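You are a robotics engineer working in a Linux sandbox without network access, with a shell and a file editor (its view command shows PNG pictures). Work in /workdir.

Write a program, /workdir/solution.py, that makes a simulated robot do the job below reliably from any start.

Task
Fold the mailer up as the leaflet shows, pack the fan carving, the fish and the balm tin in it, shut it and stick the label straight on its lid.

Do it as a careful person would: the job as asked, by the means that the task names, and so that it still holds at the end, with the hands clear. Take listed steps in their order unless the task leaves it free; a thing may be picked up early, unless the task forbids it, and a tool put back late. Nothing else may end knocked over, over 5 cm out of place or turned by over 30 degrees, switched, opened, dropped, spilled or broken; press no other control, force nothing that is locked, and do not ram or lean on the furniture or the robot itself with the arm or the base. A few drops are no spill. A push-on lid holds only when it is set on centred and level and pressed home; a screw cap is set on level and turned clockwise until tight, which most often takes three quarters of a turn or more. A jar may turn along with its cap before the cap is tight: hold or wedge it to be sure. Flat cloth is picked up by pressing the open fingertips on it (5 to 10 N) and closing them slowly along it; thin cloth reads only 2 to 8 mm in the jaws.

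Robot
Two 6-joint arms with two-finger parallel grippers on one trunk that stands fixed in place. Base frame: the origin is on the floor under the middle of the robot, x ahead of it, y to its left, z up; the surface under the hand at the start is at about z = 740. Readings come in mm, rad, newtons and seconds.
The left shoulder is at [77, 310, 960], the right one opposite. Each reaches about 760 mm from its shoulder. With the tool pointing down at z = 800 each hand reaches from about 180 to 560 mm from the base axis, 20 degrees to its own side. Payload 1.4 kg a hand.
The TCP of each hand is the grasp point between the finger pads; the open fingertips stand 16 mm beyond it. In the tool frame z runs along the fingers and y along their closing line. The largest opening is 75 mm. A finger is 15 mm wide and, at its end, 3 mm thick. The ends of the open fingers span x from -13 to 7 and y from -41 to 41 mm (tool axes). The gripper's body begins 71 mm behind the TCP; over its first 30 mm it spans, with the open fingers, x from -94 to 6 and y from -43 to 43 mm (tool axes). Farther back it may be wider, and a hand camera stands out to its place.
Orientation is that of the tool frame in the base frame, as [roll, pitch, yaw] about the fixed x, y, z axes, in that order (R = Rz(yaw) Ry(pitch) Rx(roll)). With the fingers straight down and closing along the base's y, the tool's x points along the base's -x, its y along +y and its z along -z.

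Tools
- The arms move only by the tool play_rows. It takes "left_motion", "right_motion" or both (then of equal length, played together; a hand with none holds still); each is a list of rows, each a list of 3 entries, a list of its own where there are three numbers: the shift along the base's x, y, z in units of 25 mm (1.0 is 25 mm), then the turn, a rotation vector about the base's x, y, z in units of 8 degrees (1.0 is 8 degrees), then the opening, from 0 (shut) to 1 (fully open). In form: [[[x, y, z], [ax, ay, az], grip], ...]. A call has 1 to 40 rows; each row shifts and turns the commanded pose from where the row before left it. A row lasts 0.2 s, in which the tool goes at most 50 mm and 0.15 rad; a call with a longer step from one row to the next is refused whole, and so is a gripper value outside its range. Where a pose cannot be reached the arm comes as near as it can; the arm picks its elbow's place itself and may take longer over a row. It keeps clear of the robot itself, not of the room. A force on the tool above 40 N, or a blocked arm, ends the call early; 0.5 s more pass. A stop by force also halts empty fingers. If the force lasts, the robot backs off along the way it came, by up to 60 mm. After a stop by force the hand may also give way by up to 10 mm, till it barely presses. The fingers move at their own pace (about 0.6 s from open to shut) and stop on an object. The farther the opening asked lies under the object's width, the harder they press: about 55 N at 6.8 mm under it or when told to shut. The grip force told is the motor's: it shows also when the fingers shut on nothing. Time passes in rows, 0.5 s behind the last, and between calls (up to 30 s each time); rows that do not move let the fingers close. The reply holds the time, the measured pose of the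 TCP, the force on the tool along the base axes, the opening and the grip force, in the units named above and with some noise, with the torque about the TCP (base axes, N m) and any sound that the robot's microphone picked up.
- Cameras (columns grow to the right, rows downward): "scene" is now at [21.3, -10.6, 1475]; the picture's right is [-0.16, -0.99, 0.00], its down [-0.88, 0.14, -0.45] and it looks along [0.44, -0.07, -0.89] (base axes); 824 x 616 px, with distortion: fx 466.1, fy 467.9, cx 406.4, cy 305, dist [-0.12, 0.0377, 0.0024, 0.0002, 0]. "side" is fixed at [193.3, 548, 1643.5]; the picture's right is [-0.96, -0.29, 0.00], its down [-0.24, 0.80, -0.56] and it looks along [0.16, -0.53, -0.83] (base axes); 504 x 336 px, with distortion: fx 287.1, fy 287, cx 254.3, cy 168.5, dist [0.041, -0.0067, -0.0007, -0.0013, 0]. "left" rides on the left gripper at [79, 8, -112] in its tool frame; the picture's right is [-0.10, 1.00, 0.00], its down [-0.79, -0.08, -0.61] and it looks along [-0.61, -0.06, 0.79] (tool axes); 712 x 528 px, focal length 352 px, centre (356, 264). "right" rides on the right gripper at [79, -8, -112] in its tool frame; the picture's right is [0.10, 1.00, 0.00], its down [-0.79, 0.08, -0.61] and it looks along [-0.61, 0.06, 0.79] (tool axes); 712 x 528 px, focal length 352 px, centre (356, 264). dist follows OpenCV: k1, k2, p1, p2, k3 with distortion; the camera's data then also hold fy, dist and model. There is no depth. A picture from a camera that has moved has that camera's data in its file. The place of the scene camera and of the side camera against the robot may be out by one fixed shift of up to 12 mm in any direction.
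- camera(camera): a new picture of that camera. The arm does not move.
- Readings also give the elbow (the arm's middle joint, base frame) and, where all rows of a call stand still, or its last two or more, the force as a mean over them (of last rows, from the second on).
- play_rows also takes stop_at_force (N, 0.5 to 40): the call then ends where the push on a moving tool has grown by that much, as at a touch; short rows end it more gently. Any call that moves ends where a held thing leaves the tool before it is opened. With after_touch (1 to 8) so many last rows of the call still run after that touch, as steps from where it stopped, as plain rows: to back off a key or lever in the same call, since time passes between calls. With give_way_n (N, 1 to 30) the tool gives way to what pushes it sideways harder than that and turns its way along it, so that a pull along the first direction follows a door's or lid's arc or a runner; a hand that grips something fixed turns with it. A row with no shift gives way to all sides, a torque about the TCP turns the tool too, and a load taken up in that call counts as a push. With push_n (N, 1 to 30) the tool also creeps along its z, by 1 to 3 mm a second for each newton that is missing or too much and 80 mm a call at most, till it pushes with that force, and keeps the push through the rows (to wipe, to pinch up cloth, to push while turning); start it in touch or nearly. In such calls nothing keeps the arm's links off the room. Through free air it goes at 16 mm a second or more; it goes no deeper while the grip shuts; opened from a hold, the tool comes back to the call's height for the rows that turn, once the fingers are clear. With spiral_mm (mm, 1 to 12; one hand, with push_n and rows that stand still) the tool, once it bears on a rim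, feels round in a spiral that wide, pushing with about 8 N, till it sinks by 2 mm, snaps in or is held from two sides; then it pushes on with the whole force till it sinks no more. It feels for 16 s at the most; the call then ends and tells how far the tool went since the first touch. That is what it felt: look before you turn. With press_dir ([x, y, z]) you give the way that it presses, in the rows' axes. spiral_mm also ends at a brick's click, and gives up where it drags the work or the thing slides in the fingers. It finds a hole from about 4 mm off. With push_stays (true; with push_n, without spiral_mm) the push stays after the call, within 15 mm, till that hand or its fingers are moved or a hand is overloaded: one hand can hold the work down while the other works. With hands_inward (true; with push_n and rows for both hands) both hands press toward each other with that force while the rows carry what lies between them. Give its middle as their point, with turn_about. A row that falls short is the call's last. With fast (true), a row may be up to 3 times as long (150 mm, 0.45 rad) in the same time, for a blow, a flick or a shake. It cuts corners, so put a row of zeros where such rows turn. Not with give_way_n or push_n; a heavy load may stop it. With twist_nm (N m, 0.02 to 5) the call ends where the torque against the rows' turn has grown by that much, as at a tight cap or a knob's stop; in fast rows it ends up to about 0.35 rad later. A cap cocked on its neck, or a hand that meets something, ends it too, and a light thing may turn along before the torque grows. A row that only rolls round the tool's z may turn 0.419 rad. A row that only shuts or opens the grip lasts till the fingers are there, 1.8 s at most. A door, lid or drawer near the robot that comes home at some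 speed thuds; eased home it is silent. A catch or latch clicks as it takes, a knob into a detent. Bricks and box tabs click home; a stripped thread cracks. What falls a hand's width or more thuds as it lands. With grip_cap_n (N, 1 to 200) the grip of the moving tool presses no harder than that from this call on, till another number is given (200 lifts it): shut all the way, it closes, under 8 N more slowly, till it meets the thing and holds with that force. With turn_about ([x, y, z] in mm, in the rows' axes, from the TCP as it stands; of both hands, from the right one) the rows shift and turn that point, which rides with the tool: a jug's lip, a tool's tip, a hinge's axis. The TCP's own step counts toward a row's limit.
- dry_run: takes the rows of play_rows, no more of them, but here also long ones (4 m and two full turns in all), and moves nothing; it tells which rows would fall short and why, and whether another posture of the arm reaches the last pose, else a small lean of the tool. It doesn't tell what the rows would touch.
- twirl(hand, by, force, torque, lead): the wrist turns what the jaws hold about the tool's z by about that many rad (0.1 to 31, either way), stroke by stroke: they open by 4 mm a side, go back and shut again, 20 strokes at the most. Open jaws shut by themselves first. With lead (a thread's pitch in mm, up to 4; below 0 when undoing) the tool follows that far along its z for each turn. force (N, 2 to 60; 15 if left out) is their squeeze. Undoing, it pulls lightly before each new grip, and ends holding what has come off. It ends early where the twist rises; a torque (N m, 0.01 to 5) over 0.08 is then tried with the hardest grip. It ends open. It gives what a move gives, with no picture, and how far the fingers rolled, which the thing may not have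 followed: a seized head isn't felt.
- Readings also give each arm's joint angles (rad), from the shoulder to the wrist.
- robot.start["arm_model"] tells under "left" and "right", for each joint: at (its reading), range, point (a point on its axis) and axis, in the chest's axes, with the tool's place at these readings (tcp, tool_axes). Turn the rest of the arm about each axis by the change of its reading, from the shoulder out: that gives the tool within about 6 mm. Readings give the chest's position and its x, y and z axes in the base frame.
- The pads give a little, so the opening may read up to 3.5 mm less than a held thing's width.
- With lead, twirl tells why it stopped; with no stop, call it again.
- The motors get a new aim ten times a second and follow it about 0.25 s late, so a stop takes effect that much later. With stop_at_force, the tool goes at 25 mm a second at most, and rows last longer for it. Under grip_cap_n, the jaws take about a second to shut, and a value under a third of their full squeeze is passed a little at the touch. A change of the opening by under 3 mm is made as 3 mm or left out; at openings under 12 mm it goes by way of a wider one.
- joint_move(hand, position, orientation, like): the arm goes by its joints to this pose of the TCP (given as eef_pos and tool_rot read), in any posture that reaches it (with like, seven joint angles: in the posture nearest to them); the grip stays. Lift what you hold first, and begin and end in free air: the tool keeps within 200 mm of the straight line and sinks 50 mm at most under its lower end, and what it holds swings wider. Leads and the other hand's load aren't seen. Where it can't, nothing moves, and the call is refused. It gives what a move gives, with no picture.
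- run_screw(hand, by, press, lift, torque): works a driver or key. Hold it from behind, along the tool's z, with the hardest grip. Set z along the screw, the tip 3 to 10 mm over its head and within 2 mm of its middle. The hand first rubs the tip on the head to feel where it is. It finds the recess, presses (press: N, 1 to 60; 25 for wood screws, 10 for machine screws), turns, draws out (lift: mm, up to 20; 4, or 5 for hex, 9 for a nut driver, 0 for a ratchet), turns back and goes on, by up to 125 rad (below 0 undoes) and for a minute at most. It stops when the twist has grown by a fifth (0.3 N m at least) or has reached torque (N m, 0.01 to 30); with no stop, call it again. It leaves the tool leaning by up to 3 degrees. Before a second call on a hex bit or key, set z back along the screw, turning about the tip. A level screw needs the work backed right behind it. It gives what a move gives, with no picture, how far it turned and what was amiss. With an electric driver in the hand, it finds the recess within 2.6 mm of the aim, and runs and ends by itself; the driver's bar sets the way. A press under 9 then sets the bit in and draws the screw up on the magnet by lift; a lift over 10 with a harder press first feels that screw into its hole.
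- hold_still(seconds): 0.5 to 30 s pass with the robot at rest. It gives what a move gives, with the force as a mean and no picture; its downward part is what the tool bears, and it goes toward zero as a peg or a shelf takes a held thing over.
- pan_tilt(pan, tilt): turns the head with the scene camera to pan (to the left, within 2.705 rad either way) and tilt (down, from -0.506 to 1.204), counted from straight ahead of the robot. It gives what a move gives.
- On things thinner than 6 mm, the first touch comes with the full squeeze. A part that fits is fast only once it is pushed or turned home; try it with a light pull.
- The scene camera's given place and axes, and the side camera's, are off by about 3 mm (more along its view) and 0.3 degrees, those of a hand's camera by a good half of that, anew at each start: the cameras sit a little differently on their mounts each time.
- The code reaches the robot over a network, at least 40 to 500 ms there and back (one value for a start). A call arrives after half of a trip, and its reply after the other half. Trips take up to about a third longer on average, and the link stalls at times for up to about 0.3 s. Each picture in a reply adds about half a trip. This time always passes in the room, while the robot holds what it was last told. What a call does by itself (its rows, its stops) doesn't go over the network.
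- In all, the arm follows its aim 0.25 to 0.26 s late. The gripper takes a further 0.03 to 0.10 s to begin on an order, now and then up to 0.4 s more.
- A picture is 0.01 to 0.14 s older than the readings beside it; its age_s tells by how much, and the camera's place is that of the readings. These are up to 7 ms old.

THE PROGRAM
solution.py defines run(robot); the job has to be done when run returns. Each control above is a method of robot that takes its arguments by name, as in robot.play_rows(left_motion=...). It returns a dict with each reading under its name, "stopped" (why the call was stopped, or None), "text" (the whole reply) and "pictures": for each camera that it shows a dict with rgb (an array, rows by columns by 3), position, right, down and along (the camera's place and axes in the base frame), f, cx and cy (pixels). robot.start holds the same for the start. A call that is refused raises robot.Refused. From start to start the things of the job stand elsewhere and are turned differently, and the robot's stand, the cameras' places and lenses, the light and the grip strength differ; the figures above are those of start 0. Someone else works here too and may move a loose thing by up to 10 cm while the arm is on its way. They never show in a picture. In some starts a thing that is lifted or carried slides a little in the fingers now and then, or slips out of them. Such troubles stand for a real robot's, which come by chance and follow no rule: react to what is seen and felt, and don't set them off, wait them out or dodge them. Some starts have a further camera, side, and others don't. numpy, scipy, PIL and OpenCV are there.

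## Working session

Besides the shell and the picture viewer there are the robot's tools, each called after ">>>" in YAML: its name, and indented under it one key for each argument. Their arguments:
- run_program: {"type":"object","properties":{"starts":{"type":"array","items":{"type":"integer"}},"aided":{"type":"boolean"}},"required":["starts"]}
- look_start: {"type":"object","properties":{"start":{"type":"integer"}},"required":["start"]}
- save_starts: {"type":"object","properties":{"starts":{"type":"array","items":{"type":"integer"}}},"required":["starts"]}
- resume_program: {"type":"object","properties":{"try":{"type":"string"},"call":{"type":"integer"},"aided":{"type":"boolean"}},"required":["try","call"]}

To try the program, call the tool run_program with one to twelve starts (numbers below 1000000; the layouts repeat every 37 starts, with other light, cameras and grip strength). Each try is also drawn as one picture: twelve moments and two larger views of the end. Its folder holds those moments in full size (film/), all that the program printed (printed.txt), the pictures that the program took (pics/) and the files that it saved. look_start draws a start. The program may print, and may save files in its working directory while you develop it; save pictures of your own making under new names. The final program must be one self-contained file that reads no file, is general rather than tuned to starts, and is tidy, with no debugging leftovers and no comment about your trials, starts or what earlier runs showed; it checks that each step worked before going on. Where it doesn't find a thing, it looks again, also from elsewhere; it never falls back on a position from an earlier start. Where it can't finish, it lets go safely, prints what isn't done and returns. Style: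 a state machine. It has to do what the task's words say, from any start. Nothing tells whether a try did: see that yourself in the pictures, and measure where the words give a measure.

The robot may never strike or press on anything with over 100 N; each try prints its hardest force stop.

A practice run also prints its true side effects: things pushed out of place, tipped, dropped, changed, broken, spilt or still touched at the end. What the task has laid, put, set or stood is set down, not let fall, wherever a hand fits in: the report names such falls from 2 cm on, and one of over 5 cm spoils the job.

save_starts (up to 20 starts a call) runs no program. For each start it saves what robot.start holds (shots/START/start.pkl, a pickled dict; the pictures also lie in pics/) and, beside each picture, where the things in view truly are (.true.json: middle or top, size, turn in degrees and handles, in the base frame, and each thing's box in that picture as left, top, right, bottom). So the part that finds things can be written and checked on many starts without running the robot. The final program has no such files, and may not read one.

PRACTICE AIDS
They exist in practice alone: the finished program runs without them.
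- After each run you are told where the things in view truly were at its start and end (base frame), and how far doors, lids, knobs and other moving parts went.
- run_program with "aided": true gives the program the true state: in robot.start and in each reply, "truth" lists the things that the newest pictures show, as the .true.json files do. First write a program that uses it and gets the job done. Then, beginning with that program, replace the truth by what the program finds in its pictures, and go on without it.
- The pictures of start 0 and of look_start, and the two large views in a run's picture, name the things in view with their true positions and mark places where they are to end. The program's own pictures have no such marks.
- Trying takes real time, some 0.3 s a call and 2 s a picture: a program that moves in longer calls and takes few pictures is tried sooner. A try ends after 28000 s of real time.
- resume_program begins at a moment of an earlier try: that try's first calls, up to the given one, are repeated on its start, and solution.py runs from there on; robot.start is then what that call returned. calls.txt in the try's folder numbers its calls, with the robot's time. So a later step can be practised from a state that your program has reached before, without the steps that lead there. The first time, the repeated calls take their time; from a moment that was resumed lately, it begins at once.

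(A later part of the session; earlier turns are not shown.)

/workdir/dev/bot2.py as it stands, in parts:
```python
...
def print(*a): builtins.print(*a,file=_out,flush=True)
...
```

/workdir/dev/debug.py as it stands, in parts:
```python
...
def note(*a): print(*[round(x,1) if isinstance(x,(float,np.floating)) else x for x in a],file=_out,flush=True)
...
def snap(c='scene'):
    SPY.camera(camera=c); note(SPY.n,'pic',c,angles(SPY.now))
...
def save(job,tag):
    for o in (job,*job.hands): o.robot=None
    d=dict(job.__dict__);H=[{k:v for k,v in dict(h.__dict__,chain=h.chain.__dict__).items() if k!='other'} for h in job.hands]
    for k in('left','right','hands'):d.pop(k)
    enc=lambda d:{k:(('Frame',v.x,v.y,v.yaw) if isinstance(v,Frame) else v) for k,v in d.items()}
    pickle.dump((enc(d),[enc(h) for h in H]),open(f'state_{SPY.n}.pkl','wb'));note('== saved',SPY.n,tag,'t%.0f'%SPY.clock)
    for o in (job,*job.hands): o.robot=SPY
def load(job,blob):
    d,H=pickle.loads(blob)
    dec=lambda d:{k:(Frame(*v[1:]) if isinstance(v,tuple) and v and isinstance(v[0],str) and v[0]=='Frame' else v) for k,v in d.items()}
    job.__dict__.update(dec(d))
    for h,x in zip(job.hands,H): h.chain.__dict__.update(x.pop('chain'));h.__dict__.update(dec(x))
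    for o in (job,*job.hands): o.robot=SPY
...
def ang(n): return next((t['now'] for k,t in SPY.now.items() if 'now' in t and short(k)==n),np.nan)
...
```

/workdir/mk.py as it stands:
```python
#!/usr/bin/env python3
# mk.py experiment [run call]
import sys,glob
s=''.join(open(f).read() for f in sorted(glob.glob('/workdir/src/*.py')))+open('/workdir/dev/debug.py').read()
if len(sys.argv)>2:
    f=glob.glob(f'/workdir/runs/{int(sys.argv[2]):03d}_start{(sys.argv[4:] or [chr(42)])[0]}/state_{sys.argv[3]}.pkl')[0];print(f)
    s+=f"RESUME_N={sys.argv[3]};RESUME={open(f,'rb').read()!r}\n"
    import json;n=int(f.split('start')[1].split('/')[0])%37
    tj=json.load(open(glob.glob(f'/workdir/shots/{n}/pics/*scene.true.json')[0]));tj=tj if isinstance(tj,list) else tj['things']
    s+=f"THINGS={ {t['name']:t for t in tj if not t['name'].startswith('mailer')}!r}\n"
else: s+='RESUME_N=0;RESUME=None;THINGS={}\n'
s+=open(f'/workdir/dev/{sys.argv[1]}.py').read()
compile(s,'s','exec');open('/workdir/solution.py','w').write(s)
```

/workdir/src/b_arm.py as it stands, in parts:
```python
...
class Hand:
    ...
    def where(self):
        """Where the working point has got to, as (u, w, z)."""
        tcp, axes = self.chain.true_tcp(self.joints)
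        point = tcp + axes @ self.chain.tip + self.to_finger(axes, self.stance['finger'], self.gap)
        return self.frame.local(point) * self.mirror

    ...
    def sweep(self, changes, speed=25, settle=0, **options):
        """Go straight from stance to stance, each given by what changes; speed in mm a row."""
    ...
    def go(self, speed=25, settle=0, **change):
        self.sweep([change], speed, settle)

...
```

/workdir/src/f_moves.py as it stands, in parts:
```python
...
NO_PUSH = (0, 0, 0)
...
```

```bash
cd /workdir; cat src/f_moves.py src/h_job.py; cat dev/p1.py
```

```text
# ---------------------------------------------------------------- folding moves

HALF_DEPTH = 61.5
WALL = 73.0
EAR_HINGE, EAR = 95.0, 57.5
SIDE_HINGE, SIDE_EDGE, ROLL_HINGE = 98.2, 250.0, 175.0
NO_PUSH = (0, 0, 0)


def press_down(hand, force=22, against=(0, 0), height=CARD):
    """Set the fingertips on what lies under them and leave them pressing."""
    hand.sweep([dict(z=height + 9), dict(z=height - 1, speed=4), dict(push=(0, 0, 3 - force)),
                dict(push=(*against, 3 - force))])


def feel_table(hand):
    """Lower the working point on the table, and give the height at which it touches."""
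    hand.sweep([dict(z=7), dict(z=0, speed=3), dict(push=(0, 0, -6))])
    return hand.where()[2]


def on_arc(key, hinge, angle, radius, height=CARD / 2, force=0.0, lead=0.0, **rest):
    """The stance on a flap that is folded up by an angle, pushing toward its hinge and leading round it."""
    away, up = np.sign(hinge) * np.array([key == 'u', key == 'w', 0]), np.array([0, 0, 1])
    push = -(force * cos(angle) + lead * sin(angle)) * away + (lead * cos(angle) - force * sin(angle)) * up
    return {key: hinge + np.sign(hinge) * radius * cos(angle), 'z': height + radius * sin(angle), 'push': push, **rest}


def lift_by_edge(hand, hinge, length, angle, force=14):
    """Raise a flat flap by the friction of a fingertip against its edge, and let it spring back."""
    hand.go(w=hinge + length + 6, z=14, push=NO_PUSH)
    table = feel_table(hand)
    show(hand, 'table %.1f' % table)
    hand.sweep([dict(w=hinge + length + 6 * (1 - share), z=table, push=(0, -force * share, -down))
                for share, down in ((0.2, 4), (0.4, 5), (0.6, 5), (0.8, 6), (1, 6), (1, 7), (1, 7), (1, 4))]
               + [on_arc('w', hinge, a, length, table + 1.5 * (a > 0), force)
                  for a in np.r_[0, 2, 5, np.linspace(10, angle, 9)]])
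    show(hand, 'lifted')
    hand.sweep([on_arc('w', hinge, angle - 6, length + 12, table)], speed=8)
    show(hand, 'released')
    return table


def start_side(hand, box):
    """Bend a side's inner wall up so far that a finger gets under it."""
    hand.fly(box, u=0, w=250, z=90, roll=4, gap=70, finger=OUTER)
    lift_by_edge(hand, ROLL_HINGE, SIDE_EDGE - ROLL_HINGE, 85)


def crease_ear(hand, box, u):
    """Fold an ear over on its flat wall, so far that it springs back to upright."""
    hand.fly(box, u=u, w=160, z=80, roll=4, pitch=-14 * (u < 0), gap=60, finger=OUTER)
    table = lift_by_edge(hand, EAR_HINGE, EAR, 68)
    hand.sweep([dict(w=160, z=50, roll=15, gap=30), dict(w=158, z=table + 4, roll=22),
                dict(w=140, z=table + 6, speed=8), dict(w=128, z=16, speed=8), dict(w=112, z=28, speed=8),
                dict(w=95, z=38, speed=8)])
    show(hand, 'ear90')
    hand.sweep([on_arc('w', EAR_HINGE, a, 41, roll=25, gap=20) for a in (115, 140, 156, 168)], speed=10)
    show(hand, 'ear165')
    hand.sweep([on_arc('w', EAR_HINGE, a, 44) for a in (130, 100, 75)] + [dict(z=90, w=130, roll=10)], speed=16)


def on_back_ear(wall, pitch, up=37, out=30, floor=0):
    """The stance on a back ear, so far up its wall and out from it; wall and floor slope by these angles."""
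    height = 2 * HALF_DEPTH * sin(floor) + up * sin(wall) + out * cos(wall)
    return dict(u=HALF_DEPTH * (2 * cos(floor) - 1) + up * cos(wall) - out * sin(wall),
                z=height + CARD / 2 - FINGERTIP_HALF_WIDTH * abs(sin(pitch)), pitch=pitch)


def grip_back_ear(hand, box, wall, pitch):
    hand.fly(box, w=EAR_HINGE + 3, gap=40, **on_back_ear(wall, pitch, up=60, out=90))
    hand.sweep([dict(speed=16, **on_back_ear(wall, pitch)), dict(w=EAR_HINGE)])
    hand.go(gap=0)
    show(hand, 'ear gripped')


def turn_back_wall(hand, start, end):
    """Take the back wall, by its gripped ear, from one pair of wall and floor slopes to another."""
    lean = hand.stance['pitch'] - start[0]
    hand.sweep([on_back_ear(wall, wall + lean, floor=floor) for wall, floor in np.linspace(start, end, 12)], settle=1)
    show(hand, 'wall turned')


def leave_back_ear(hand, wall):
    hand.go(gap=35, push=NO_PUSH)
    hand.go(**on_back_ear(wall, max(wall - 40, 0), up=70, out=75))


def raise_front_wall(hand, rest):
    """Take the front wall's raised edge on a pad, push the wall upright and pinch it."""
    depth = WALL * sin(rest) - 13

    def by_edge(angle):
        return on_arc('u', -HALF_DEPTH, angle, WALL, CARD / 2 - depth + np.interp(angle, (rest, 60), (0, 4)),
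                      3 * cos(angle), (angle - rest) / 15, gap=np.interp(angle, (40, 85), (74, 20)), roll=0)

    hand.sweep([dict(u=-138, gap=74, finger=INNER, speed=25), dict(z=22, speed=14)]
               + [by_edge(a) for a in np.linspace(rest, 90, 9)], speed=8)
    show(hand, 'front90')
    hand.sweep([dict(u=-HALF_DEPTH + 2, finger=MIDDLE, gap=12), dict(z=40, roll=-1, push=NO_PUSH)], speed=8)
    hand.go(gap=0)
    show(hand, 'front pinched')


def on_inner_wall(outer, bend, radius=45, off=3, **rest):
    """The stance on a side's inner wall when the outer wall slopes and the inner is bent by these angles."""
    slopes = np.array([outer, outer + bend / 2, outer + bend, outer + bend - 90])
    lengths = np.array([WALL, 6.9, radius, off])
    return dict(w=SIDE_HINGE + lengths @ cos(slopes), z=CARD / 2 + lengths @ sin(slopes), **rest)


def lift_side(hand, box):
    """Pinch a side's bent inner wall and draw the outer wall up by it, so that it stays half raised."""
    hand.fly(box, u=-15, w=275, z=110, roll=35, pitch=12, gap=50)
    hand.sweep([dict(w=222, z=34), on_inner_wall(0, 55, 52, 0, gap=14), dict(gap=0)], speed=16)
    show(hand, 'pinched')
    hand.sweep([on_inner_wall(outer, 90 - roll - outer, 52, 0, roll=roll, pitch=12 + outer / 5)
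                for outer, roll in np.linspace((10, 29), (78, -12), 8)], speed=16)
    show(hand, 'lifted')
    hand.go(gap=40)
    hand.sweep([dict(w=125, z=165), dict(w=200, z=150, roll=30, gap=0)])
    show(hand, 'let go')


def roll_side(hand, u=5, pitch=42):
    """Lead a half raised side over the ears and take it between the fingers."""
    hand.sweep([dict(w=195, z=92, u=u, pitch=pitch, finger=INNER, speed=20), on_inner_wall(37, 38, 42), on_inner_wall(55, 50), on_inner_wall(75, 62),
                on_inner_wall(90, 70), on_inner_wall(87, 84, 52, roll=5), dict(gap=74)], speed=12)
    show(hand, 'over')
    arc = [on_inner_wall(89, bend, 52, roll=3) for bend in (100, 112, 125, 140, 155)]
    hand.sweep([dict(stance, gap=outside - stance['w']) for stance, outside in zip(arc, (116, 116, 114, 106, 102))],
               speed=8)
    show(hand, 'straddled')


def drag(hands, box, goal):
    """Slide the flat blank to a goal under the fingertips of both hands."""
    for hand in hands:
        hand.fly(box, u=0, w=135, z=45, gap=30)
        hand.sweep([dict(z=12), dict(z=2, speed=3), dict(push=(0, 0, -4))])
        hand.chain.tip[2] += hand.where()[2] - CARD + 0.7
        spot = hand.mirror * [0, 135, 0]
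        hand.go(z=CARD, push=(0, 0, -7))
        hand.stance['push'] = unit(goal.world(spot) - box.world(spot)) @ goal.axes * hand.mirror * 5 - [0, 0, 7]
    hands[0].carry(goal, both=True)
    for hand in hands:
        u, w, _ = hand.where()
        hand.sweep([dict(u=u, w=w, push=(0, 0, -2)), dict(z=10, push=NO_PUSH), dict(z=60)])

# ---------------------------------------------------------------- the job

SURVEY = [dict(u=10, w=60, z=130, heading=20, pitch=-10), dict(u=20, w=110, z=110, heading=85),
          dict(u=10, w=70, z=70, heading=100, roll=-20), dict(u=30, w=120, z=80, heading=65, pitch=20),
          dict(u=20, w=110, z=90, heading=40, roll=25), dict(u=10, w=90, z=80, roll=35),
          dict(u=30, w=50, z=70, pitch=15), dict(u=10, w=0, z=70, heading=-30, roll=-10, pitch=-15)]


class Job:
    """The states of the job. Each does one step, checks it, and names the state that follows."""

    def __init__(self, robot):
        self.robot = robot
        self.left, self.right = self.hands = [Hand(robot, name, robot.start) for name in ('left', 'right')]
        self.left.other, self.right.other = self.right, self.left
        self.box = None
        self.scene_pose = None

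    def scene(self):
        view = View(self.robot.camera(camera='scene')['pictures']['scene'])
        if self.scene_pose:
            view.place, view.axes = self.scene_pose
        return view

    def park(self):
        for hand in self.hands:
            hand.park()

    def find_blank(self):
        """Find the blank, and take the scene camera's sight of it as the measure of all places."""
        self.park()
        for pan, tilt in (-0.1, 1.08), (-0.4, 1.0), (0.3, 1.0):
            self.robot.pan_tilt(pan=pan, tilt=tilt)
            view = self.scene()
            self.box = search_blank(view, Frame(350, 400 * pan), 240, 60, cell=3.0)
            place = view.place
            if len(settle_view(view, self.box, (8, 4, 3), [30, 30, 8, 0.3, 0.3, 5])[0]) > 110:
                self.scene_pose = view.place, view.axes
                return
        raise Failed('the blank is not in sight')

    def locate_blank(self):
        view = self.scene()
        rough = search_blank(view, self.box, 130, 40, cell=3.0)
        if len(settle_view(view, rough, (8, 4, 3), [30, 30, 0, 0, 0, 5])[0]) < 80:
            raise Failed('the blank is not in sight')
        place, axes = self.scene_pose
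        back = axes @ view.axes.T
        self.box = Frame(*(place + back @ (rough.origin - view.place))[:2], rough.yaw + turn_of(back)[2])

    def survey(self, hand):
        """Learn an arm's errors from its camera's pictures of the blank."""
        sightings, before = [], self.box
        square = Frame(np.clip(self.box.x, 310, 380), self.box.y)
        for stance in SURVEY:
            hand.fly(square, **stance)
            view = hand.look()
            hide_shut_fingers(view, hand.side)
            carry_view(view, search_blank(view, self.box, 60, 12, blur=2), self.box)
            if len(settle_view(view, self.box, (15, 8, 4, 3), [30, 30, 30, 8, 8, 8])[0]) > 40:
                sightings.append((view, view.place, view.axes))
                misses = fit_arm(hand, sightings)
        hand.fly(square, u=0, w=100, z=160)
        hand.park()
        self.locate_blank()
        note('survey', len(sightings), misses, hand.chain.offsets, hand.chain.shift, self.box.origin - before.origin)
        if len(sightings) < 5 or np.sort(misses)[4] > 5 or np.linalg.norm(self.box.origin - before.origin) > 2:
            raise Failed(f'the {hand.name} arm is not calibrated')

def surveyed(job,L,R):
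    job.find_blank();t=raw_true();job.dbg=[(f.x,f.y,f.yaw) for f in (t,job.box)];set_world(job)
    for H in job.hands: job.survey(H)
def dragged(job,L,R):
    goal=Frame(303,np.clip(job.box.y,-130,0),0)
    for k in range(4):
        b=true_box(job)
        if k and abs(b.yaw)<5 and np.linalg.norm(b.origin-goal.origin)<15: break
        drag(job.hands,b,goal);err(job,goal);note(L.chain.tip,R.chain.tip)
def ears(job,L,R):
    for H,W in ((L,R),(R,L)):
        b=true_box(job);W.fly(b,u=0,w=200,z=110)
        H.fly(b,u=45,w=48,z=90,heading=85,pitch=30,gap=74);press_down(H,20,(0,-4))
        start_side(W,true_box(job));err(job,b)
        crease_ear(W,true_box(job),88);show(W,'ear done');err(job,b)
        W.go(w=160);H.sweep([dict(push=NO_PUSH),dict(z=20),dict(u=-10)]);press_down(H,20,(0,-4))
        crease_ear(W,true_box(job),-84);show(W,'ear done');err(job,b)
        H.sweep([dict(push=NO_PUSH),dict(z=90),dict(w=120)])
    R.go(w=180,z=130,heading=20,pitch=0);snap()
def relay(job,L,R):
    b=true_box(job)
    grip_back_ear(L,b,0,6)
    turn_back_wall(L,(0,0),(20,2))
    L.carry(Frame(345,b.y+10,0))
    turn_back_wall(L,(20,2),(42,1))
    grip_back_ear(R,true_box(job),41,3);leave_back_ear(L,40);L.go(w=170,u=0,z=150,pitch=10)
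    R.carry(Frame(374,b.y+15,0))
def pinched(job,L,R):
    L.fly(true_box(job),u=-102,w=60,z=100,heading=90,pitch=16,gap=30);press_down(L,12)
    turn_back_wall(R,(41,1),(88,68));turn_back_wall(R,(88,68),(58,30))
    L.sweep([dict(push=NO_PUSH),dict(z=55)])
    turn_back_wall(R,(58,30),(45,0))
    R.go(push=(-2,0,-8))
    L.frame=true_box(job)
    raise_front_wall(L,28)
def pinned(job,L,R):
    R.frame=true_box(job);R.go(push=NO_PUSH)
    turn_back_wall(R,(45,0),(90,0))
    R.go(push=(-3,0,-8));show(R,'pin')
    L.go(gap=40);L.sweep([dict(z=110),dict(w=150,z=130,gap=0)]);show(R)
def lifted(job,L,R): lift_side(L,true_box(job));snap()
def straddled(job,L,R): L.frame=true_box(job);roll_side(L)
def locked(job,L,R):
    for g in (28,22,16,11,0):
        L.sweep([dict(finger=MIDDLE,w=min(101-g/2,95),gap=g,roll=0,z=26)]);show(L,g);allang();note(L.reply['left_finger_force'])
    save(job,'squeezed')
    L.go(gap=30,push=NO_PUSH);show(L)
def experiment(job): pipeline(job,[surveyed,dragged,ears,relay,pinched,pinned,lifted,straddled,locked])
```

```bash
cd /workdir; cat dev/debug.py; cat dev/x7.py
```

```text
# ======== development harness
import pickle, os, time, traceback, glob
np.set_printoptions(precision=1, suppress=True, linewidth=220)
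_out=open('out.txt','w')
def note(*a): print(*[round(x,1) if isinstance(x,(float,np.floating)) else x for x in a],file=_out,flush=True)
SHORT={'front wall':'F','back wall':'B','lid':'L','outer wall':'o','wall top':'t','inner wall':'i','front ear':'fe','back ear':'be','lid wing':'w'}
def short(n):
    n=n[7:]
    for s in('left ','right '):
        if n.startswith(s): return s[0].upper()+SHORT.get(n[len(s):],n[len(s):])
    return SHORT.get(n,n)
class Spy:
    def __init__(s,r,n=0): s._r=r; s.n=n; s.start=r.start; s.Refused=r.Refused; s.T={}; s.now={}; s.clock=0; s.see(r.start); s.log=[]
    def see(s,rep):
        s.now={t['name']:t for t in rep.get('truth') or []}; s.T.update(s.now); s.clock=rep.get('clock',s.clock)
    def __getattr__(s,k):
        f=getattr(s._r,k)
        def g(**kw):
            s.n+=1; rep=f(**kw); s.see(rep)
            if rep.get('stopped'): note('  STOP',s.n,rep['stopped'])
            snd={x:rep[x] for x in rep if 'sound' in x or 'heard' in x}
            if snd: note('  SOUND',s.n,snd)
            elif any(w in rep['text'] for w in ('click','thud','crack')): note('  TEXT',s.n,[l for l in rep['text'].split('\n') if any(w in l for w in ('click','thud','crack'))])
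            if k=='camera':
                c=kw['camera'];p=rep['pictures'][c];cv2.imwrite(f'c{s.n:03d}_{c}.png',p['rgb'][:,:,::-1]);rep=dict(rep,cam=dict({x:v for x,v in p.items() if x!='rgb'},name=c))
            if k!='dry_run': s.log.append((s.n,k,{x:v for x,v in rep.items() if x!='pictures'}))
            return rep
        return g
def angles(T): return ' '.join(f"{short(n)}={t['now']:.0f}" for n,t in T.items() if 'now' in t and abs(t['now'])>0.5)
def show(hand,tag=''):
    m=SPY.T.get('mailer',{})
    note(SPY.n,tag,hand.name[0],'t%.0f'%SPY.clock,'at',hand.where(),'miss',hand.miss(),'F',hand.force,'p%.0f'%np.degrees(np.arctan2(*(hand.chain.true_tcp(hand.joints)[1][[0,2],2]*[1,-1]))),'gap',hand.gap,'|',m.get('centre'),m.get('yaw'),m.get('tilt'),angles(SPY.now))
def snap(c='scene'):
    SPY.camera(camera=c); note(SPY.n,'pic',c,angles(SPY.now))
PIV={'mailer':(0,0),'mailer right outer wall':(0,-98.3),'mailer left outer wall':(0,98.3),'mailer back wall':(61.5,0),'mailer front wall':(-61.5,0)}
def raw_true():
    T=SPY.now
    A=np.array([complex(*v) for n,v in PIV.items() if n in T]);B=np.array([complex(*T[n].get('pivot',T[n]['centre'])[:2]) for n in PIV if n in T])
    r=((B-B.mean())*np.conj(A-A.mean())).sum()+3000*np.exp(1j*np.radians(T['mailer']['yaw']+90));r/=abs(r);c=B.mean()-r*A.mean()
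    return Frame(c.real,c.imag,np.degrees(np.angle(r)))
def true_box(job):
    t=raw_true();a,b=[Frame(*f) for f in job.dbg]
    return Frame(*b.world(a.local(t.origin))[:2],t.yaw-a.yaw+b.yaw)
def save(job,tag):
    for o in (job,*job.hands): o.robot=None
    d=dict(job.__dict__);H=[{k:v for k,v in dict(h.__dict__,chain=h.chain.__dict__).items() if k!='other'} for h in job.hands]
    for k in('left','right','hands'):d.pop(k)
    enc=lambda d:{k:(('Frame',v.x,v.y,v.yaw) if isinstance(v,Frame) else v) for k,v in d.items()}
    pickle.dump((enc(d),[enc(h) for h in H]),open(f'state_{SPY.n}.pkl','wb'));note('== saved',SPY.n,tag,'t%.0f'%SPY.clock)
    for o in (job,*job.hands): o.robot=SPY
def load(job,blob):
    d,H=pickle.loads(blob)
    dec=lambda d:{k:(Frame(*v[1:]) if isinstance(v,tuple) and v and isinstance(v[0],str) and v[0]=='Frame' else v) for k,v in d.items()}
    job.__dict__.update(dec(d))
    for h,x in zip(job.hands,H): h.chain.__dict__.update(x.pop('chain'));h.__dict__.update(dec(x))
    for o in (job,*job.hands): o.robot=SPY
from scipy.spatial import cKDTree
def _hexa(a,b,n):
    (x0,x1,y0,y1,z0),(X0,X1,Y0,Y1,z1)=a,b
    g=np.stack(np.meshgrid(*[np.linspace(0,1,k) for k in n],indexing='ij'),-1).reshape(-1,3);g=g[((g==0)|(g==1)).any(1)];i,j,k=g.T
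    return np.c_[(x0+(x1-x0)*i)*(1-k)+(X0+(X1-X0)*i)*k,(y0+(y1-y0)*j)*(1-k)+(Y0+(Y1-Y0)*j)*k,z0+(z1-z0)*k]
_FING=_hexa((-9.5,5.5,0,3,16),(-90,5.5,0,22,-58),(12,2,16));_FING=np.r_[_FING,_hexa((-90,5.5,0,22,-58),(-90,5.5,0,22,-71),(10,3,2))]
_BODY=np.r_[_hexa((-94,6,-43,43,-71),(-94,6,-43,43,-88),(10,9,2)),[(-44+33*cos(a),33*sin(a),z) for a in range(0,360,30) for z in range(-90,-170,-15)]]
_BALL=unit(np.random.default_rng(0).normal(size=(60,3)))
def cloud(h,joints,gap):
    tcp,ax=h.chain.true_tcp(joints);f=_FING+[0,gap/2,0]
    cam=np.r_[_BALL[:30]*16+[79,8*h.side,-112],np.linspace([0,0,-112],[79,8*h.side,-112],8)]
    P,S=h.chain.links(joints+h.chain.offsets)[:2];P=P+h.chain.shift
    parts=dict(finger=np.r_[f,f*[1,-1,1]]@ax.T+tcp,body=_BODY@ax.T+tcp,cam=cam@ax.T+tcp,block=np.r_[_BALL*36+P[4]+S[4]*58,_BALL*30+P[4]*.6+P[3]*.4+S[4]*40],wrist=np.r_[_BALL*40+P[4],_BALL*42+P[3],_BALL*35+P[3]*.75+P[2]*.25])
    return np.concatenate(list(parts.values())),np.repeat(list(parts),[len(v) for v in parts.values()])
WORLD={}
def box_dist(P,fr,lo,hi):
    q=fr.local(P);d=np.maximum(lo-q,q-hi);return np.where(d.max(1)>0,np.linalg.norm(np.maximum(d,0),axis=1),d.max(1))
LONG={'front wall':'front','back wall':'back','outer wall':'outer','wall top':'top','inner wall':'inner','lid wing':'wing','tuck flap':'tuck','lid flap':'tuck'}
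def true_angles(T=None):
    A={}
    for n,t in (T or SPY.T).items():
        if 'now' in t:
            n=n[7:]
            for a,b in LONG.items(): n=n.replace(a,b)
            A[n]=t['now']
    return A
def _fill(o):
    o=np.array(o,np.float32);g=np.stack(np.meshgrid(*[np.linspace(a,b,int((b-a)/5)+2) for a,b in zip(o.min(0),o.max(0))]),-1).reshape(-1,2)
    g=np.r_[g[[cv2.pointPolygonTest(o,tuple(map(float,p)),True)>-0.1 for p in g]],o];return np.c_[g,g[:,0]*0]
_PAN={n:_fill(p[3]) for n,p in PANELS.items() if n!='floor'}
def card_cloud():
    ps=fold(true_box(JOB),true_angles());return np.concatenate([p@ps[n][0].T+ps[n][1] for n,p in _PAN.items()]),np.repeat(list(_PAN),[len(p) for p in _PAN.values()])
_play=Hand.play
def play(h,steps,other=(),**o):
    Q,qn=cloud(h.other,h.other.joints,h.other.gap);tree=cKDTree(Q);best={}
    if WORLD and 'mailer' in SPY.now: C,cn=card_cloud();ct=cKDTree(C)
    else: ct=None
    for k,(j,g,_) in enumerate(steps):
        P,pn=cloud(h,j,g);d,i=tree.query(P,distance_upper_bound=40);m=d.argmin()
        c={'hand':(d[m],k,pn[m],qn[min(i[m],len(qn)-1)])}
        for n,b in WORLD.items(): d=box_dist(P,*b);c[n]=(d.min(),k,pn[d.argmin()])
        d=np.where(pn!='finger',P[:,2]-TABLE,99);c['table']=(d.min(),k,pn[d.argmin()])
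        if ct: far=np.linalg.norm(P-P[np.r_[0,len(_FING)]].mean(0),axis=1)>np.hypot(62,g/2);d,i=ct.query(P[far],distance_upper_bound=20);m=d.argmin();c['card']=(d[m]+7,k,pn[far][m],cn[min(i[m],len(cn)-1)])
        for n,v in c.items(): best[n]=min(best.get(n,v),v)
    for n,v in best.items():
        if v[0]<(7.9 if n=="card" else 12) and not(other and n=='hand'): note('  NEAR',SPY.n+2,h.name,n,'%.0f'%v[0],'step %d/%d'%(v[1],len(steps)),*v[2:])
    _play(h,steps,other,**o)
Hand.play=play
def set_world(job):
    a,b=[Frame(*f) for f in job.dbg];T=job.__dict__.setdefault('things',THINGS)
    fr=lambda n:Frame(*b.world(a.local(T[n]['centre']))[:2],T[n]['yaw']+90)
    if 'label' in T: WORLD['feeder']=fr('label'),np.array([-20,-59,0]),np.array([100,59,75]);WORLD['label']=fr('label'),np.array([-45,-30,72]),np.array([45,30,76])
    if 'fish' in T: WORLD['tray']=fr('fish'),np.array([-125,-65,0]),np.array([125,65,9])
def run(robot):
    global SPY,JOB
    SPY=Spy(robot,RESUME_N)
    if 'left_eef_pos' not in SPY.start: SPY.start=SPY.hold_still(seconds=0.5)
    JOB=job=Job(SPY)
    if RESUME: load(job,RESUME);set_world(job)
    else: job.things=dict(SPY.T)
    try: experiment(job)
    except Exception: note(traceback.format_exc()[-900:]);snap()
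    pickle.dump(SPY.log,open('log.pkl','wb'))
def err(job,b):
    t=true_box(job);note('   box err',b.local(t.origin)[:2],t.yaw-b.yaw)
def level(hand):
    hand.sweep([dict(z=12),dict(z=2,speed=3),dict(push=(0,0,-4))]);show(hand,'touch')
    hand.chain.tip[2]+=hand.where()[2]-CARD+0.7
def ang(n): return next((t['now'] for k,t in SPY.now.items() if 'now' in t and short(k)==n),np.nan)
def allang(): note([(short(n),t['now']) for n,t in SPY.now.items() if 'now' in t])
def pipeline(job,steps):
    names=[f.__name__ for f in steps];done=getattr(job,'done',None)
    for f in steps[names.index(done)+1 if done else 0:]:
        f(job,*job.hands);job.done=f.__name__;save(job,job.done)
def experiment(job):
    L,R=job.hands
    L.go(gap=50);show(L);allang()
    L.go(z=100);show(L);allang();snap('left')
    L.go(z=24);L.go(gap=0);show(L);allang()
    L.go(gap=50);show(L);allang()
    L.go(z=18,push=(0,0,-18));show(L);allang()
    L.go(z=60,push=NO_PUSH);show(L);allang();save(job,'x')
```

```bash
cd /workdir; ls runs | tail -12; ls runs/054*; python3 - <<'E'
import json
t=json.load(open('shots/28/truth.json'))
print(type(t))
for x in (t if isinstance(t,list) else t.get('things',t)):
    print(x)
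E
```

```text
044_start28
045_start28
046_start28
047_start28
048_start28
049_start28
050_start28
050_start5
051_start28
052_start28
053_start28
054_start28
c307_left.png
calls.txt
film
film.png
log.pkl
out.txt
pics
printed.txt
solution.py
state_317.pkl
<class 'dict'>
mailer
fan carving
mailer inside
fish
balm tin
label
mailer front wall
mailer back wall
mailer right outer wall
mailer left outer wall
yellow duster
mailer right front ear
mailer left front ear
mailer right back ear
mailer left back ear
mailer right wall top
pose
```

```bash
cd /workdir; cat runs/053*/out.txt; cat runs/054*/out.txt
```

```text
286 over l t326 at [ 7.1 43.6 94.9] miss [ 2.1 -3.2  4.1] F [ 2.2 -4.9  0.6] p43 gap 73.6 | [354.0, -103.0, 742.0] -88.0 0 Rbe=92 Li=17 Lt=67 Rfe=89 Ro=1 Lo=83 Lfe=89 Lbe=89 Rt=1
288 straddled l t329 at [ 9.2 64.9 36.7] miss [ 4.2 -2.3  6.1] F [-1.7  0.8  5.9] p43 gap 34.8 | [354.0, -104.0, 742.0] -88.0 0 Li=47 Rbe=92 Lo=90 Lt=100 Lfe=90 Lbe=90 Rfe=89 Ro=1 Rt=1
== saved 288 straddled t329
290 28 l t330 at [ 8.8 84.2 31.6] miss [ 3.8 -2.8  5.6] F [-2.2  4.1  3.8] p43 gap 27.8 | [354.0, -104.0, 742.0] -88.0 0 Li=57 Lo=90 Rbe=92 Lt=100 Lfe=90 Lbe=90 Rfe=89 Ro=1 Rt=1
[('Li', 57.1), ('Lo', 90.3), ('Rbe', 91.8), ('Lt', 99.6), ('Lfe', 89.9), ('Lbe', 89.9), ('Rfe', 88.7), ('Ro', 0.7), ('Rt', 0.9), ('Rw', 0.1)]
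1.4
  STOP 292 stopped in row 1 (left hand): the held thing left the tool; the commanded pose is now the measured one
294 22 l t333 at [ 8.8 87.  31.2] miss [ 3.8 -3.   5.2] F [-3.8  8.2  8.9] p43 gap 20.0 | [354.0, -104.0, 741.0] -88.0 0 Li=79 Lo=90 Rbe=92 Lt=86 Lfe=90 Lbe=90 Rfe=89 Ro=1 Rt=1
[('Li', 78.7), ('Lo', 90.3), ('Rbe', 91.8), ('Lt', 86.3), ('Lfe', 90.0), ('Lbe', 90.0), ('Rfe', 88.7), ('Ro', 0.7), ('Rt', 0.9), ('Rw', 0.1)]
38.0
296 16 l t334 at [10.3 89.2 31.6] miss [ 5.3 -3.8  5.6] F [ 0.2 -1.   7. ] p43 gap 18.9 | [354.0, -104.0, 741.0] -88.0 0 Li=84 Lo=90 Rbe=92 Lt=83 Lfe=90 Lbe=90 Rfe=89 Ro=1 Rt=1
[('Li', 84.1), ('Lo', 90.1), ('Rbe', 91.9), ('Lt', 82.7), ('Lfe', 89.7), ('Lbe', 89.7), ('Rfe', 88.7), ('Ro', 0.7), ('Rt', 0.9), ('Rw', 0.1)]
25.2
298 11 l t335 at [10.5 90.9 31.8] miss [ 5.5 -4.1  5.8] F [-3.6  3.   5.7] p44 gap 14.8 | [354.0, -104.0, 741.0] -88.0 0 Li=97 Lo=90 Rbe=92 Lt=74 Lfe=90 Lbe=90 Rfe=89 Ro=1 Rt=1
[('Li', 97.4), ('Lo', 90.3), ('Rbe', 91.9), ('Lt', 73.9), ('Lfe', 90.0), ('Lbe', 90.0), ('Rfe', 88.8), ('Ro', 0.6), ('Rt', 0.9), ('Rw', 0.1)]
30.8
300 0 l t336 at [10.5 91.3 31.7] miss [ 5.5 -3.7  5.7] F [-4.9  5.6  8.3] p44 gap 13.7 | [354.0, -104.0, 741.0] -88.0 0 Li=100 Lo=90 Rbe=92 Lt=72 Lfe=90 Lbe=90 Rfe=89 Ro=1 Rt=1
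[('Li', 100.1), ('Lo', 90.3), ('Rbe', 91.9), ('Lt', 72.4), ('Lfe', 90.0), ('Lbe', 90.0), ('Rfe', 88.8), ('Ro', 0.6), ('Rt', 0.9), ('Rw', 0.1)]
50.6
== saved 300 squeezed t336
302  l t337 at [ 7.1 91.8 29.3] miss [ 2.1 -3.2  3.3] F [-0.3  0.1  2.3] p42 gap 30.3 | [354.0, -104.0, 742.0] -88.0 0 Li=107 Lo=90 Rbe=92 Lfe=90 Lt=70 Lbe=90 Rfe=88 Rt=1
== saved 302 locked t337
304  l t338 at [ 6.1 91.6 28.5] miss [ 1.1 -3.4  2.5] F [-0.3 -0.1  1.8] p42 gap 50.3 | [354.0, -104.0, 742.0] -88.0 0 Li=106 Lo=90 Rbe=92 Lfe=90 Lt=70 Lbe=90 Rfe=88 Rt=1
[('Li', 106.5), ('Lo', 89.7), ('Rbe', 91.9), ('Lfe', 89.8), ('Lt', 69.8), ('Lbe', 89.5), ('Rfe', 88.0), ('Ro', 0.4), ('Rt', 0.9), ('Rw', 0.1)]
306  l t340 at [ 6.1 92.2 99.8] miss [ 1.1 -2.8 -0.2] F [ 0.5  0.7 -1.8] p42 gap 50.3 | [355.0, -104.0, 741.0] -88.0 0 Rbe=92 Lt=70 Rfe=88 Li=106 Lo=90 Lfe=90 Lbe=90 Rt=1
[('Rbe', 92.0), ('Lt', 69.8), ('Rfe', 88.0), ('Ro', 0.4), ('Li', 106.5), ('Lo', 89.7), ('Lfe', 89.8), ('Lw', 0.0), ('Lbe', 89.5), ('Rt', 0.9)]
307 pic left Rbe=92 Lt=70 Rfe=88 Li=106 Lo=90 Lfe=90 Lbe=90 Rt=1
311  l t343 at [ 4.2 94.3 23.1] miss [-0.8 -0.7 -0.9] F [-0.4  0.3  2.3] p42 gap 8.5 | [355.0, -103.0, 741.0] -88.0 0 Lo=90 Li=111 Rbe=92 Lfe=90 Lt=69 Lbe=90 Rfe=88 Rt=1
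[('Lo', 90.0), ('Li', 110.8), ('Rbe', 91.8), ('Lfe', 89.6), ('Lt', 69.2), ('Lbe', 89.6), ('Rfe', 87.5), ('Ro', 0.3), ('Rt', 0.9), ('Rw', 0.1)]
313  l t344 at [ 4.6 93.6 23.3] miss [-0.4 -1.4 -0.7] F [0.3 0.7 1. ] p42 gap 49.6 | [355.0, -103.0, 741.0] -88.0 0 Lo=90 Rbe=92 Li=92 Lfe=90 Lt=68 Lbe=90 Rfe=88 Rt=1
[('Lo', 89.9), ('Rbe', 91.8), ('Li', 91.6), ('Lfe', 89.6), ('Lt', 67.5), ('Lbe', 89.6), ('Rfe', 87.5), ('Ro', 0.3), ('Rt', 0.9), ('Rw', 0.1)]
315  l t345 at [ 1.8 94.6 15.9] miss [-3.2 -0.4 -2.1] F [-3.5  4.  26.9] p41 gap 50.0 | [355.0, -103.0, 741.0] -88.0 0 Lo=90 Rbe=92 Li=88 Lfe=90 Lt=72 Lbe=90 Rfe=88 Rt=1
[('Lo', 90.3), ('Rbe', 91.9), ('Li', 87.6), ('Lfe', 90.4), ('Lt', 72.4), ('Lbe', 89.9), ('Rfe', 87.6), ('Ro', 0.3), ('Rt', 0.9), ('Rw', 0.1)]
317  l t346 at [ 5.5 90.  59.6] miss [ 0.5 -5.  -0.4] F [-0.9 -0.7 -1.7] p41 gap 49.6 | [355.0, -103.0, 742.0] -88.0 0 Lt=60 Rbe=92 Li=69 Lo=86 Lfe=89 Lbe=89 Rfe=87 Rt=1
[('Lt', 59.8), ('Rbe', 91.8), ('Li', 68.6), ('Lo', 85.7), ('Lfe', 88.8), ('Lbe', 89.1), ('Rfe', 87.4), ('Ro', 0.3), ('Rt', 0.9), ('Rw', 0.1)]
== saved 317 x t346
```

```bash
cd /workdir; python3 - <<'E'
import json,pickle
L=pickle.load(open('runs/054_start28/log.pkl','rb'))
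for n,k,r in L:
    if n in (306,):
        for t in r['truth']: print(t)
t=json.load(open('shots/28/truth.json'))
for k,v in t.items(): print(k,v)
E
cat runs/054*/printed.txt | head -30; cat runs/054*/calls.txt | tail -20
```

```text
{'name': 'mailer', 'centre': [355.0, -104.0, 741.0], 'size': [196.0, 123.0, 3.0], 'yaw': -88.0, 'tilt': 0, 'foot_top_z': [740.0, 743.0]}
{'name': 'fan carving', 'centre': [563.0, 209.0, 757.0], 'size': [97.0, 54.0, 16.0], 'yaw': -92.0, 'tilt': 0, 'foot_top_z': [749.0, 765.0]}
{'name': 'mailer inside', 'top': [359.0, -104.0, 743.0], 'size': [152.0, 96.0], 'yaw': -88.0}
{'name': 'fish', 'centre': [483.0, 213.0, 757.0], 'size': [92.0, 35.0, 17.0], 'yaw': -92.0, 'tilt': 0, 'foot_top_z': [749.0, 766.0]}
{'name': 'balm tin', 'centre': [403.0, 215.0, 757.0], 'size': [49.0, 49.0, 16.0], 'yaw': -92.0, 'tilt': 0, 'foot_top_z': [749.0, 765.0]}
{'name': 'label', 'centre': [462.0, -435.0, 815.0], 'size': [60.0, 90.0, 0.0], 'yaw': -90.0, 'tilt': 0, 'foot_top_z': [814.0, 816.0]}
{'name': 'mailer right back ear', 'centre': [393.0, -197.0, 778.0], 'handles': [[371.0, -197.0, 775.0]], 'moves': 'turns', 'axis': [-0.06, 0.0, -1.0], 'pivot': [421.0, -197.0, 779.0], 'now': 92.0, 'shut_open': [90.0, 0.0]}
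{'name': 'mailer left wall top', 'centre': [352.0, -9.0, 816.0], 'moves': 'turns', 'axis': [1.0, 0.03, 0.0], 'pivot': [352.0, -5.0, 815.0], 'now': 69.8, 'shut_open': [90.0, 0.0]}
{'name': 'mailer right front ear', 'centre': [319.0, -201.0, 780.0], 'handles': [[341.0, -201.0, 779.0]], 'moves': 'turns', 'axis': [-0.13, 0.0, 0.99], 'pivot': [291.0, -201.0, 778.0], 'now': 88.0, 'shut_open': [90.0, 0.0]}
{'name': 'mailer right outer wall', 'centre': [359.0, -239.0, 742.0], 'moves': 'turns', 'axis': [-1.0, -0.03, 0.0], 'pivot': [358.0, -202.0, 741.0], 'now': 0.4, 'shut_open': [90.0, 0.0]}
{'name': 'mailer left inner wall', 'centre': [352.0, -14.0, 781.0], 'handles': [[352.0, -16.0, 753.0]], 'moves': 'turns', 'axis': [1.0, 0.03, 0.0], 'pivot': [352.0, -12.0, 817.0], 'now': 106.5, 'shut_open': [90.0, 0.0]}
{'name': 'mailer left outer wall', 'centre': [352.0, -5.0, 778.0], 'moves': 'turns', 'axis': [1.0, 0.03, 0.0], 'pivot': [352.0, -6.0, 742.0], 'now': 89.7, 'shut_open': [90.0, 0.0]}
{'name': 'mailer left front ear', 'centre': [313.0, -10.0, 780.0], 'handles': [[335.0, -9.0, 779.0]], 'moves': 'turns', 'axis': [0.13, 0.0, -0.99], 'pivot': [285.0, -11.0, 778.0], 'now': 89.8, 'shut_open': [90.0, 0.0]}
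{'name': 'mailer left lid wing', 'centre': [420.0, 13.0, 874.0], 'handles': [[419.0, 41.0, 886.0]], 'moves': 'turns', 'axis': [0.05, 0.0, 1.0], 'pivot': [420.0, -15.0, 873.0], 'now': 0.0, 'shut_open': [90.0, 0.0]}
{'name': 'mailer left back ear', 'centre': [387.0, -8.0, 778.0], 'handles': [[365.0, -8.0, 775.0]], 'moves': 'turns', 'axis': [0.06, 0.0, 1.0], 'pivot': [415.0, -7.0, 779.0], 'now': 89.5, 'shut_open': [90.0, 0.0]}
{'name': 'mailer right wall top', 'centre': [360.0, -279.0, 742.0], 'moves': 'turns', 'axis': [-1.0, -0.03, 0.0], 'pivot': [360.0, -275.0, 742.0], 'now': 0.9, 'shut_open': [90.0, 0.0]}
mailer {'name': 'mailer', 'centre': [341.0, -122.0, 741.0], 'size': [196.0, 123.0, 3.0], 'yaw': -86.0, 'tilt': 0, 'foot_top_z': [740.0, 743.0]}
fan carving {'name': 'fan carving', 'centre': [563.0, 209.0, 757.0], 'size': [97.0, 54.0, 16.0], 'yaw': -92.0, 'tilt': 0, 'foot_top_z': [749.0, 765.0]}
mailer inside {'name': 'mailer inside', 'top': [345.0, -122.0, 743.0], 'size': [152.0, 96.0], 'yaw': -86.0}
fish {'name': 'fish', 'centre': [483.0, 213.0, 757.0], 'size': [92.0, 35.0, 17.0], 'yaw': -92.0, 'tilt': 0, 'foot_top_z': [749.0, 766.0], 'box': [148, 276, 203, 299]}
balm tin {'name': 'balm tin', 'centre': [403.0, 215.0, 757.0], 'size': [49.0, 49.0, 16.0], 'yaw': -92.0, 'tilt': 0, 'foot_top_z': [749.0, 765.0], 'box': [132, 218, 181, 259]}
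label {'name': 'label', 'centre': [462.0, -435.0, 815.0], 'size': [60.0, 90.0, 0.0], 'yaw': -90.0, 'tilt': 0, 'foot_top_z': [814.0, 816.0]}
mailer front wall {'name': 'mailer front wall', 'centre': [243.0, -130.0, 741.0], 'moves': 'turns', 'axis': [-0.07, 1.0, 0.0], 'pivot': [279.0, -127.0, 741.0], 'now': 0.0, 'shut_open': [90.0, 0.0]}
mailer back wall {'name': 'mailer back wall', 'centre': [439.0, -115.0, 741.0], 'moves': 'turns', 'axis': [0.07, -1.0, 0.0], 'pivot': [402.0, -118.0, 741.0], 'now': -0.0, 'shut_open': [90.0, 0.0], 'box': [0, 276, 16, 292]}
mailer right outer wall {'name': 'mailer right outer wall', 'centre': [351.0, -257.0, 741.0], 'moves': 'turns', 'axis': [-1.0, -0.07, 0.0], 'pivot': [348.0, -221.0, 741.0], 'now': 0.0, 'shut_open': [90.0, 0.0]}
mailer left outer wall {'name': 'mailer left outer wall', 'centre': [331.0, 12.0, 741.0], 'moves': 'turns', 'axis': [1.0, 0.07, 0.0], 'pivot': [334.0, -24.0, 741.0], 'now': 0.0, 'shut_open': [90.0, 0.0], 'box': [0, 211, 28, 242]}
yellow duster {'name': 'yellow duster', 'centre': [308.0, 366.0, 758.0], 'corners': [[209.0, 347.0, 744.0], [409.0, 299.0, 741.0], [390.0, 405.0, 753.0], [230.0, 416.0, 741.0]], 'top_z': 802.0, 'own_corners': [[218.0, 404.0, 741.0], [199.0, 359.0, 741.0], [398.0, 365.0, 741.0], [348.0, 435.0, 743.0]], 'lies_open': 0.31, 'box': [186, 11, 336, 236]}
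mailer right front ear {'name': 'mailer right front ear', 'centre': [253.0, -252.0, 741.0], 'handles': [[259.0, -273.0, 741.0]], 'moves': 'turns', 'axis': [-1.0, -0.07, 0.0], 'pivot': [249.0, -224.0, 741.0], 'now': -0.0, 'shut_open': [90.0, 0.0]}
mailer left front ear {'name': 'mailer left front ear', 'centre': [235.0, -7.0, 741.0], 'handles': [[238.0, 15.0, 741.0]], 'moves': 'turns', 'axis': [1.0, 0.07, 0.0], 'pivot': [235.0, -35.0, 741.0], 'now': -0.0, 'shut_open': [90.0, 0.0]}
mailer right back ear {'name': 'mailer right back ear', 'centre': [446.0, -238.0, 741.0], 'handles': [[444.0, -260.0, 741.0]], 'moves': 'turns', 'axis': [-1.0, -0.07, 0.0], 'pivot': [446.0, -210.0, 741.0], 'now': 0.0, 'shut_open': [90.0, 0.0]}
mailer left back ear {'name': 'mailer left back ear', 'centre': [428.0, 7.0, 741.0], 'handles': [[423.0, 28.0, 741.0]], 'moves': 'turns', 'axis': [1.0, 0.07, 0.0], 'pivot': [432.0, -21.0, 741.0], 'now': 0.0, 'shut_open': [90.0, 0.0], 'box': [0, 241, 45, 288]}
mailer right wall top {'name': 'mailer right wall top', 'centre': [354.0, -297.0, 741.0], 'moves': 'turns', 'axis': [-1.0, -0.07, 0.0], 'pivot': [353.0, -293.0, 741.0], 'now': 0.0, 'shut_open': [90.0, 0.0]}
pose [340.7759042805364, -122.4501383809012, 4.241067761393552]
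298 335.2 s play_rows
299 335.4 s dry_run
300 336.2 s play_rows
301 336.3 s dry_run
302 337.3 s play_rows
303 337.4 s dry_run
304 338.4 s play_rows
305 338.6 s dry_run
306 339.8 s play_rows
307 339.9 s camera
308 340.1 s dry_run
309 341.6 s play_rows
310 341.7 s dry_run
311 342.9 s play_rows
312 343.1 s dry_run
313 344.1 s play_rows
314 344.2 s dry_run
315 345.0 s play_rows
316 345.1 s dry_run
317 346.2 s play_rows
```

View /workdir/runs/054_start28/c307_left.png

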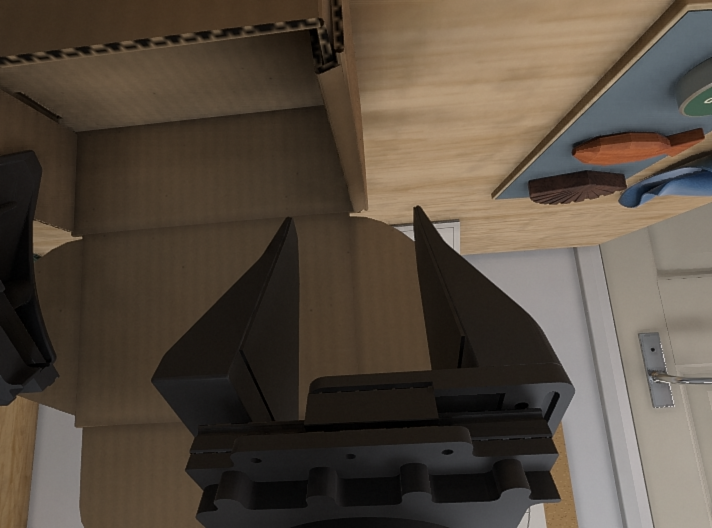

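View /workdir/runs/054_start28/film.png

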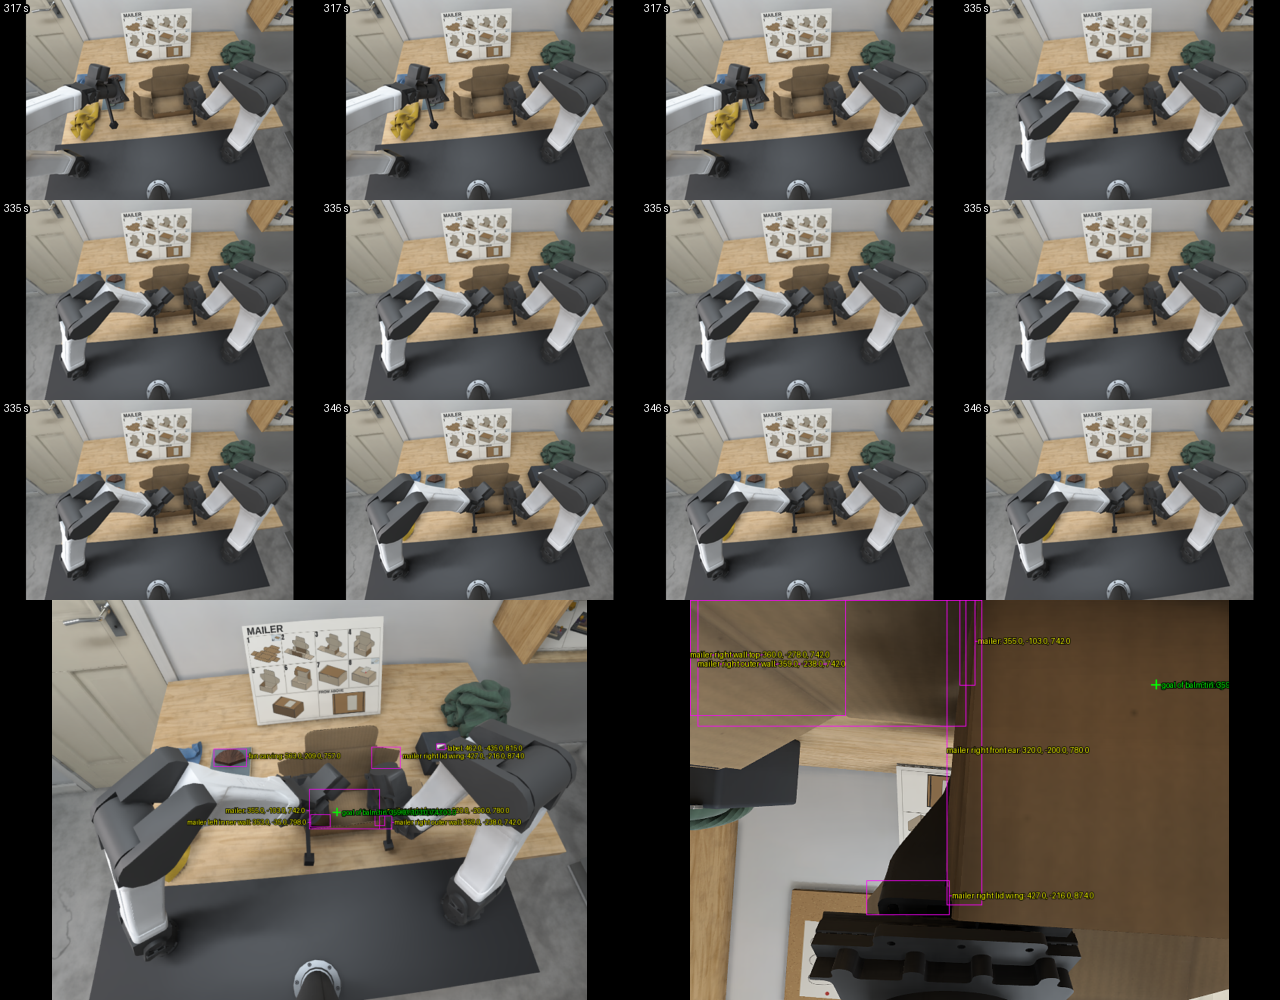

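```bash
cd /workdir; cat > dev/x7.py <<'E'
def experiment(job):
    L,R=job.hands
    def s(t=''): note(t,SPY.n,L.where(),L.force,L.gap,L.reply['left_finger_force'],[ang(k) for k in ('Lo','Lt','Li','Lfe','Lbe')])
    L.go(z=24);L.go(gap=0);s('full')
    L.sweep([dict(gap=0)],settle=4,grip_cap_n=2);s('cap2')
    L.sweep([dict(gap=0)],settle=4);s('cap2')
    save(job,'y')
    for z,f in ((20,0),(18,5),(18,10),(18,15),(18,20)):
        L.go(z=z,push=(0,0,-f),settle=1);s(f)
    L.go(gap=30);s('open')
    L.go(z=100,push=NO_PUSH);s('away');snap('left');save(job,'x')
E
./mk.py x7 53 302
```

```text
/workdir/runs/053_start28/state_302.pkl
```

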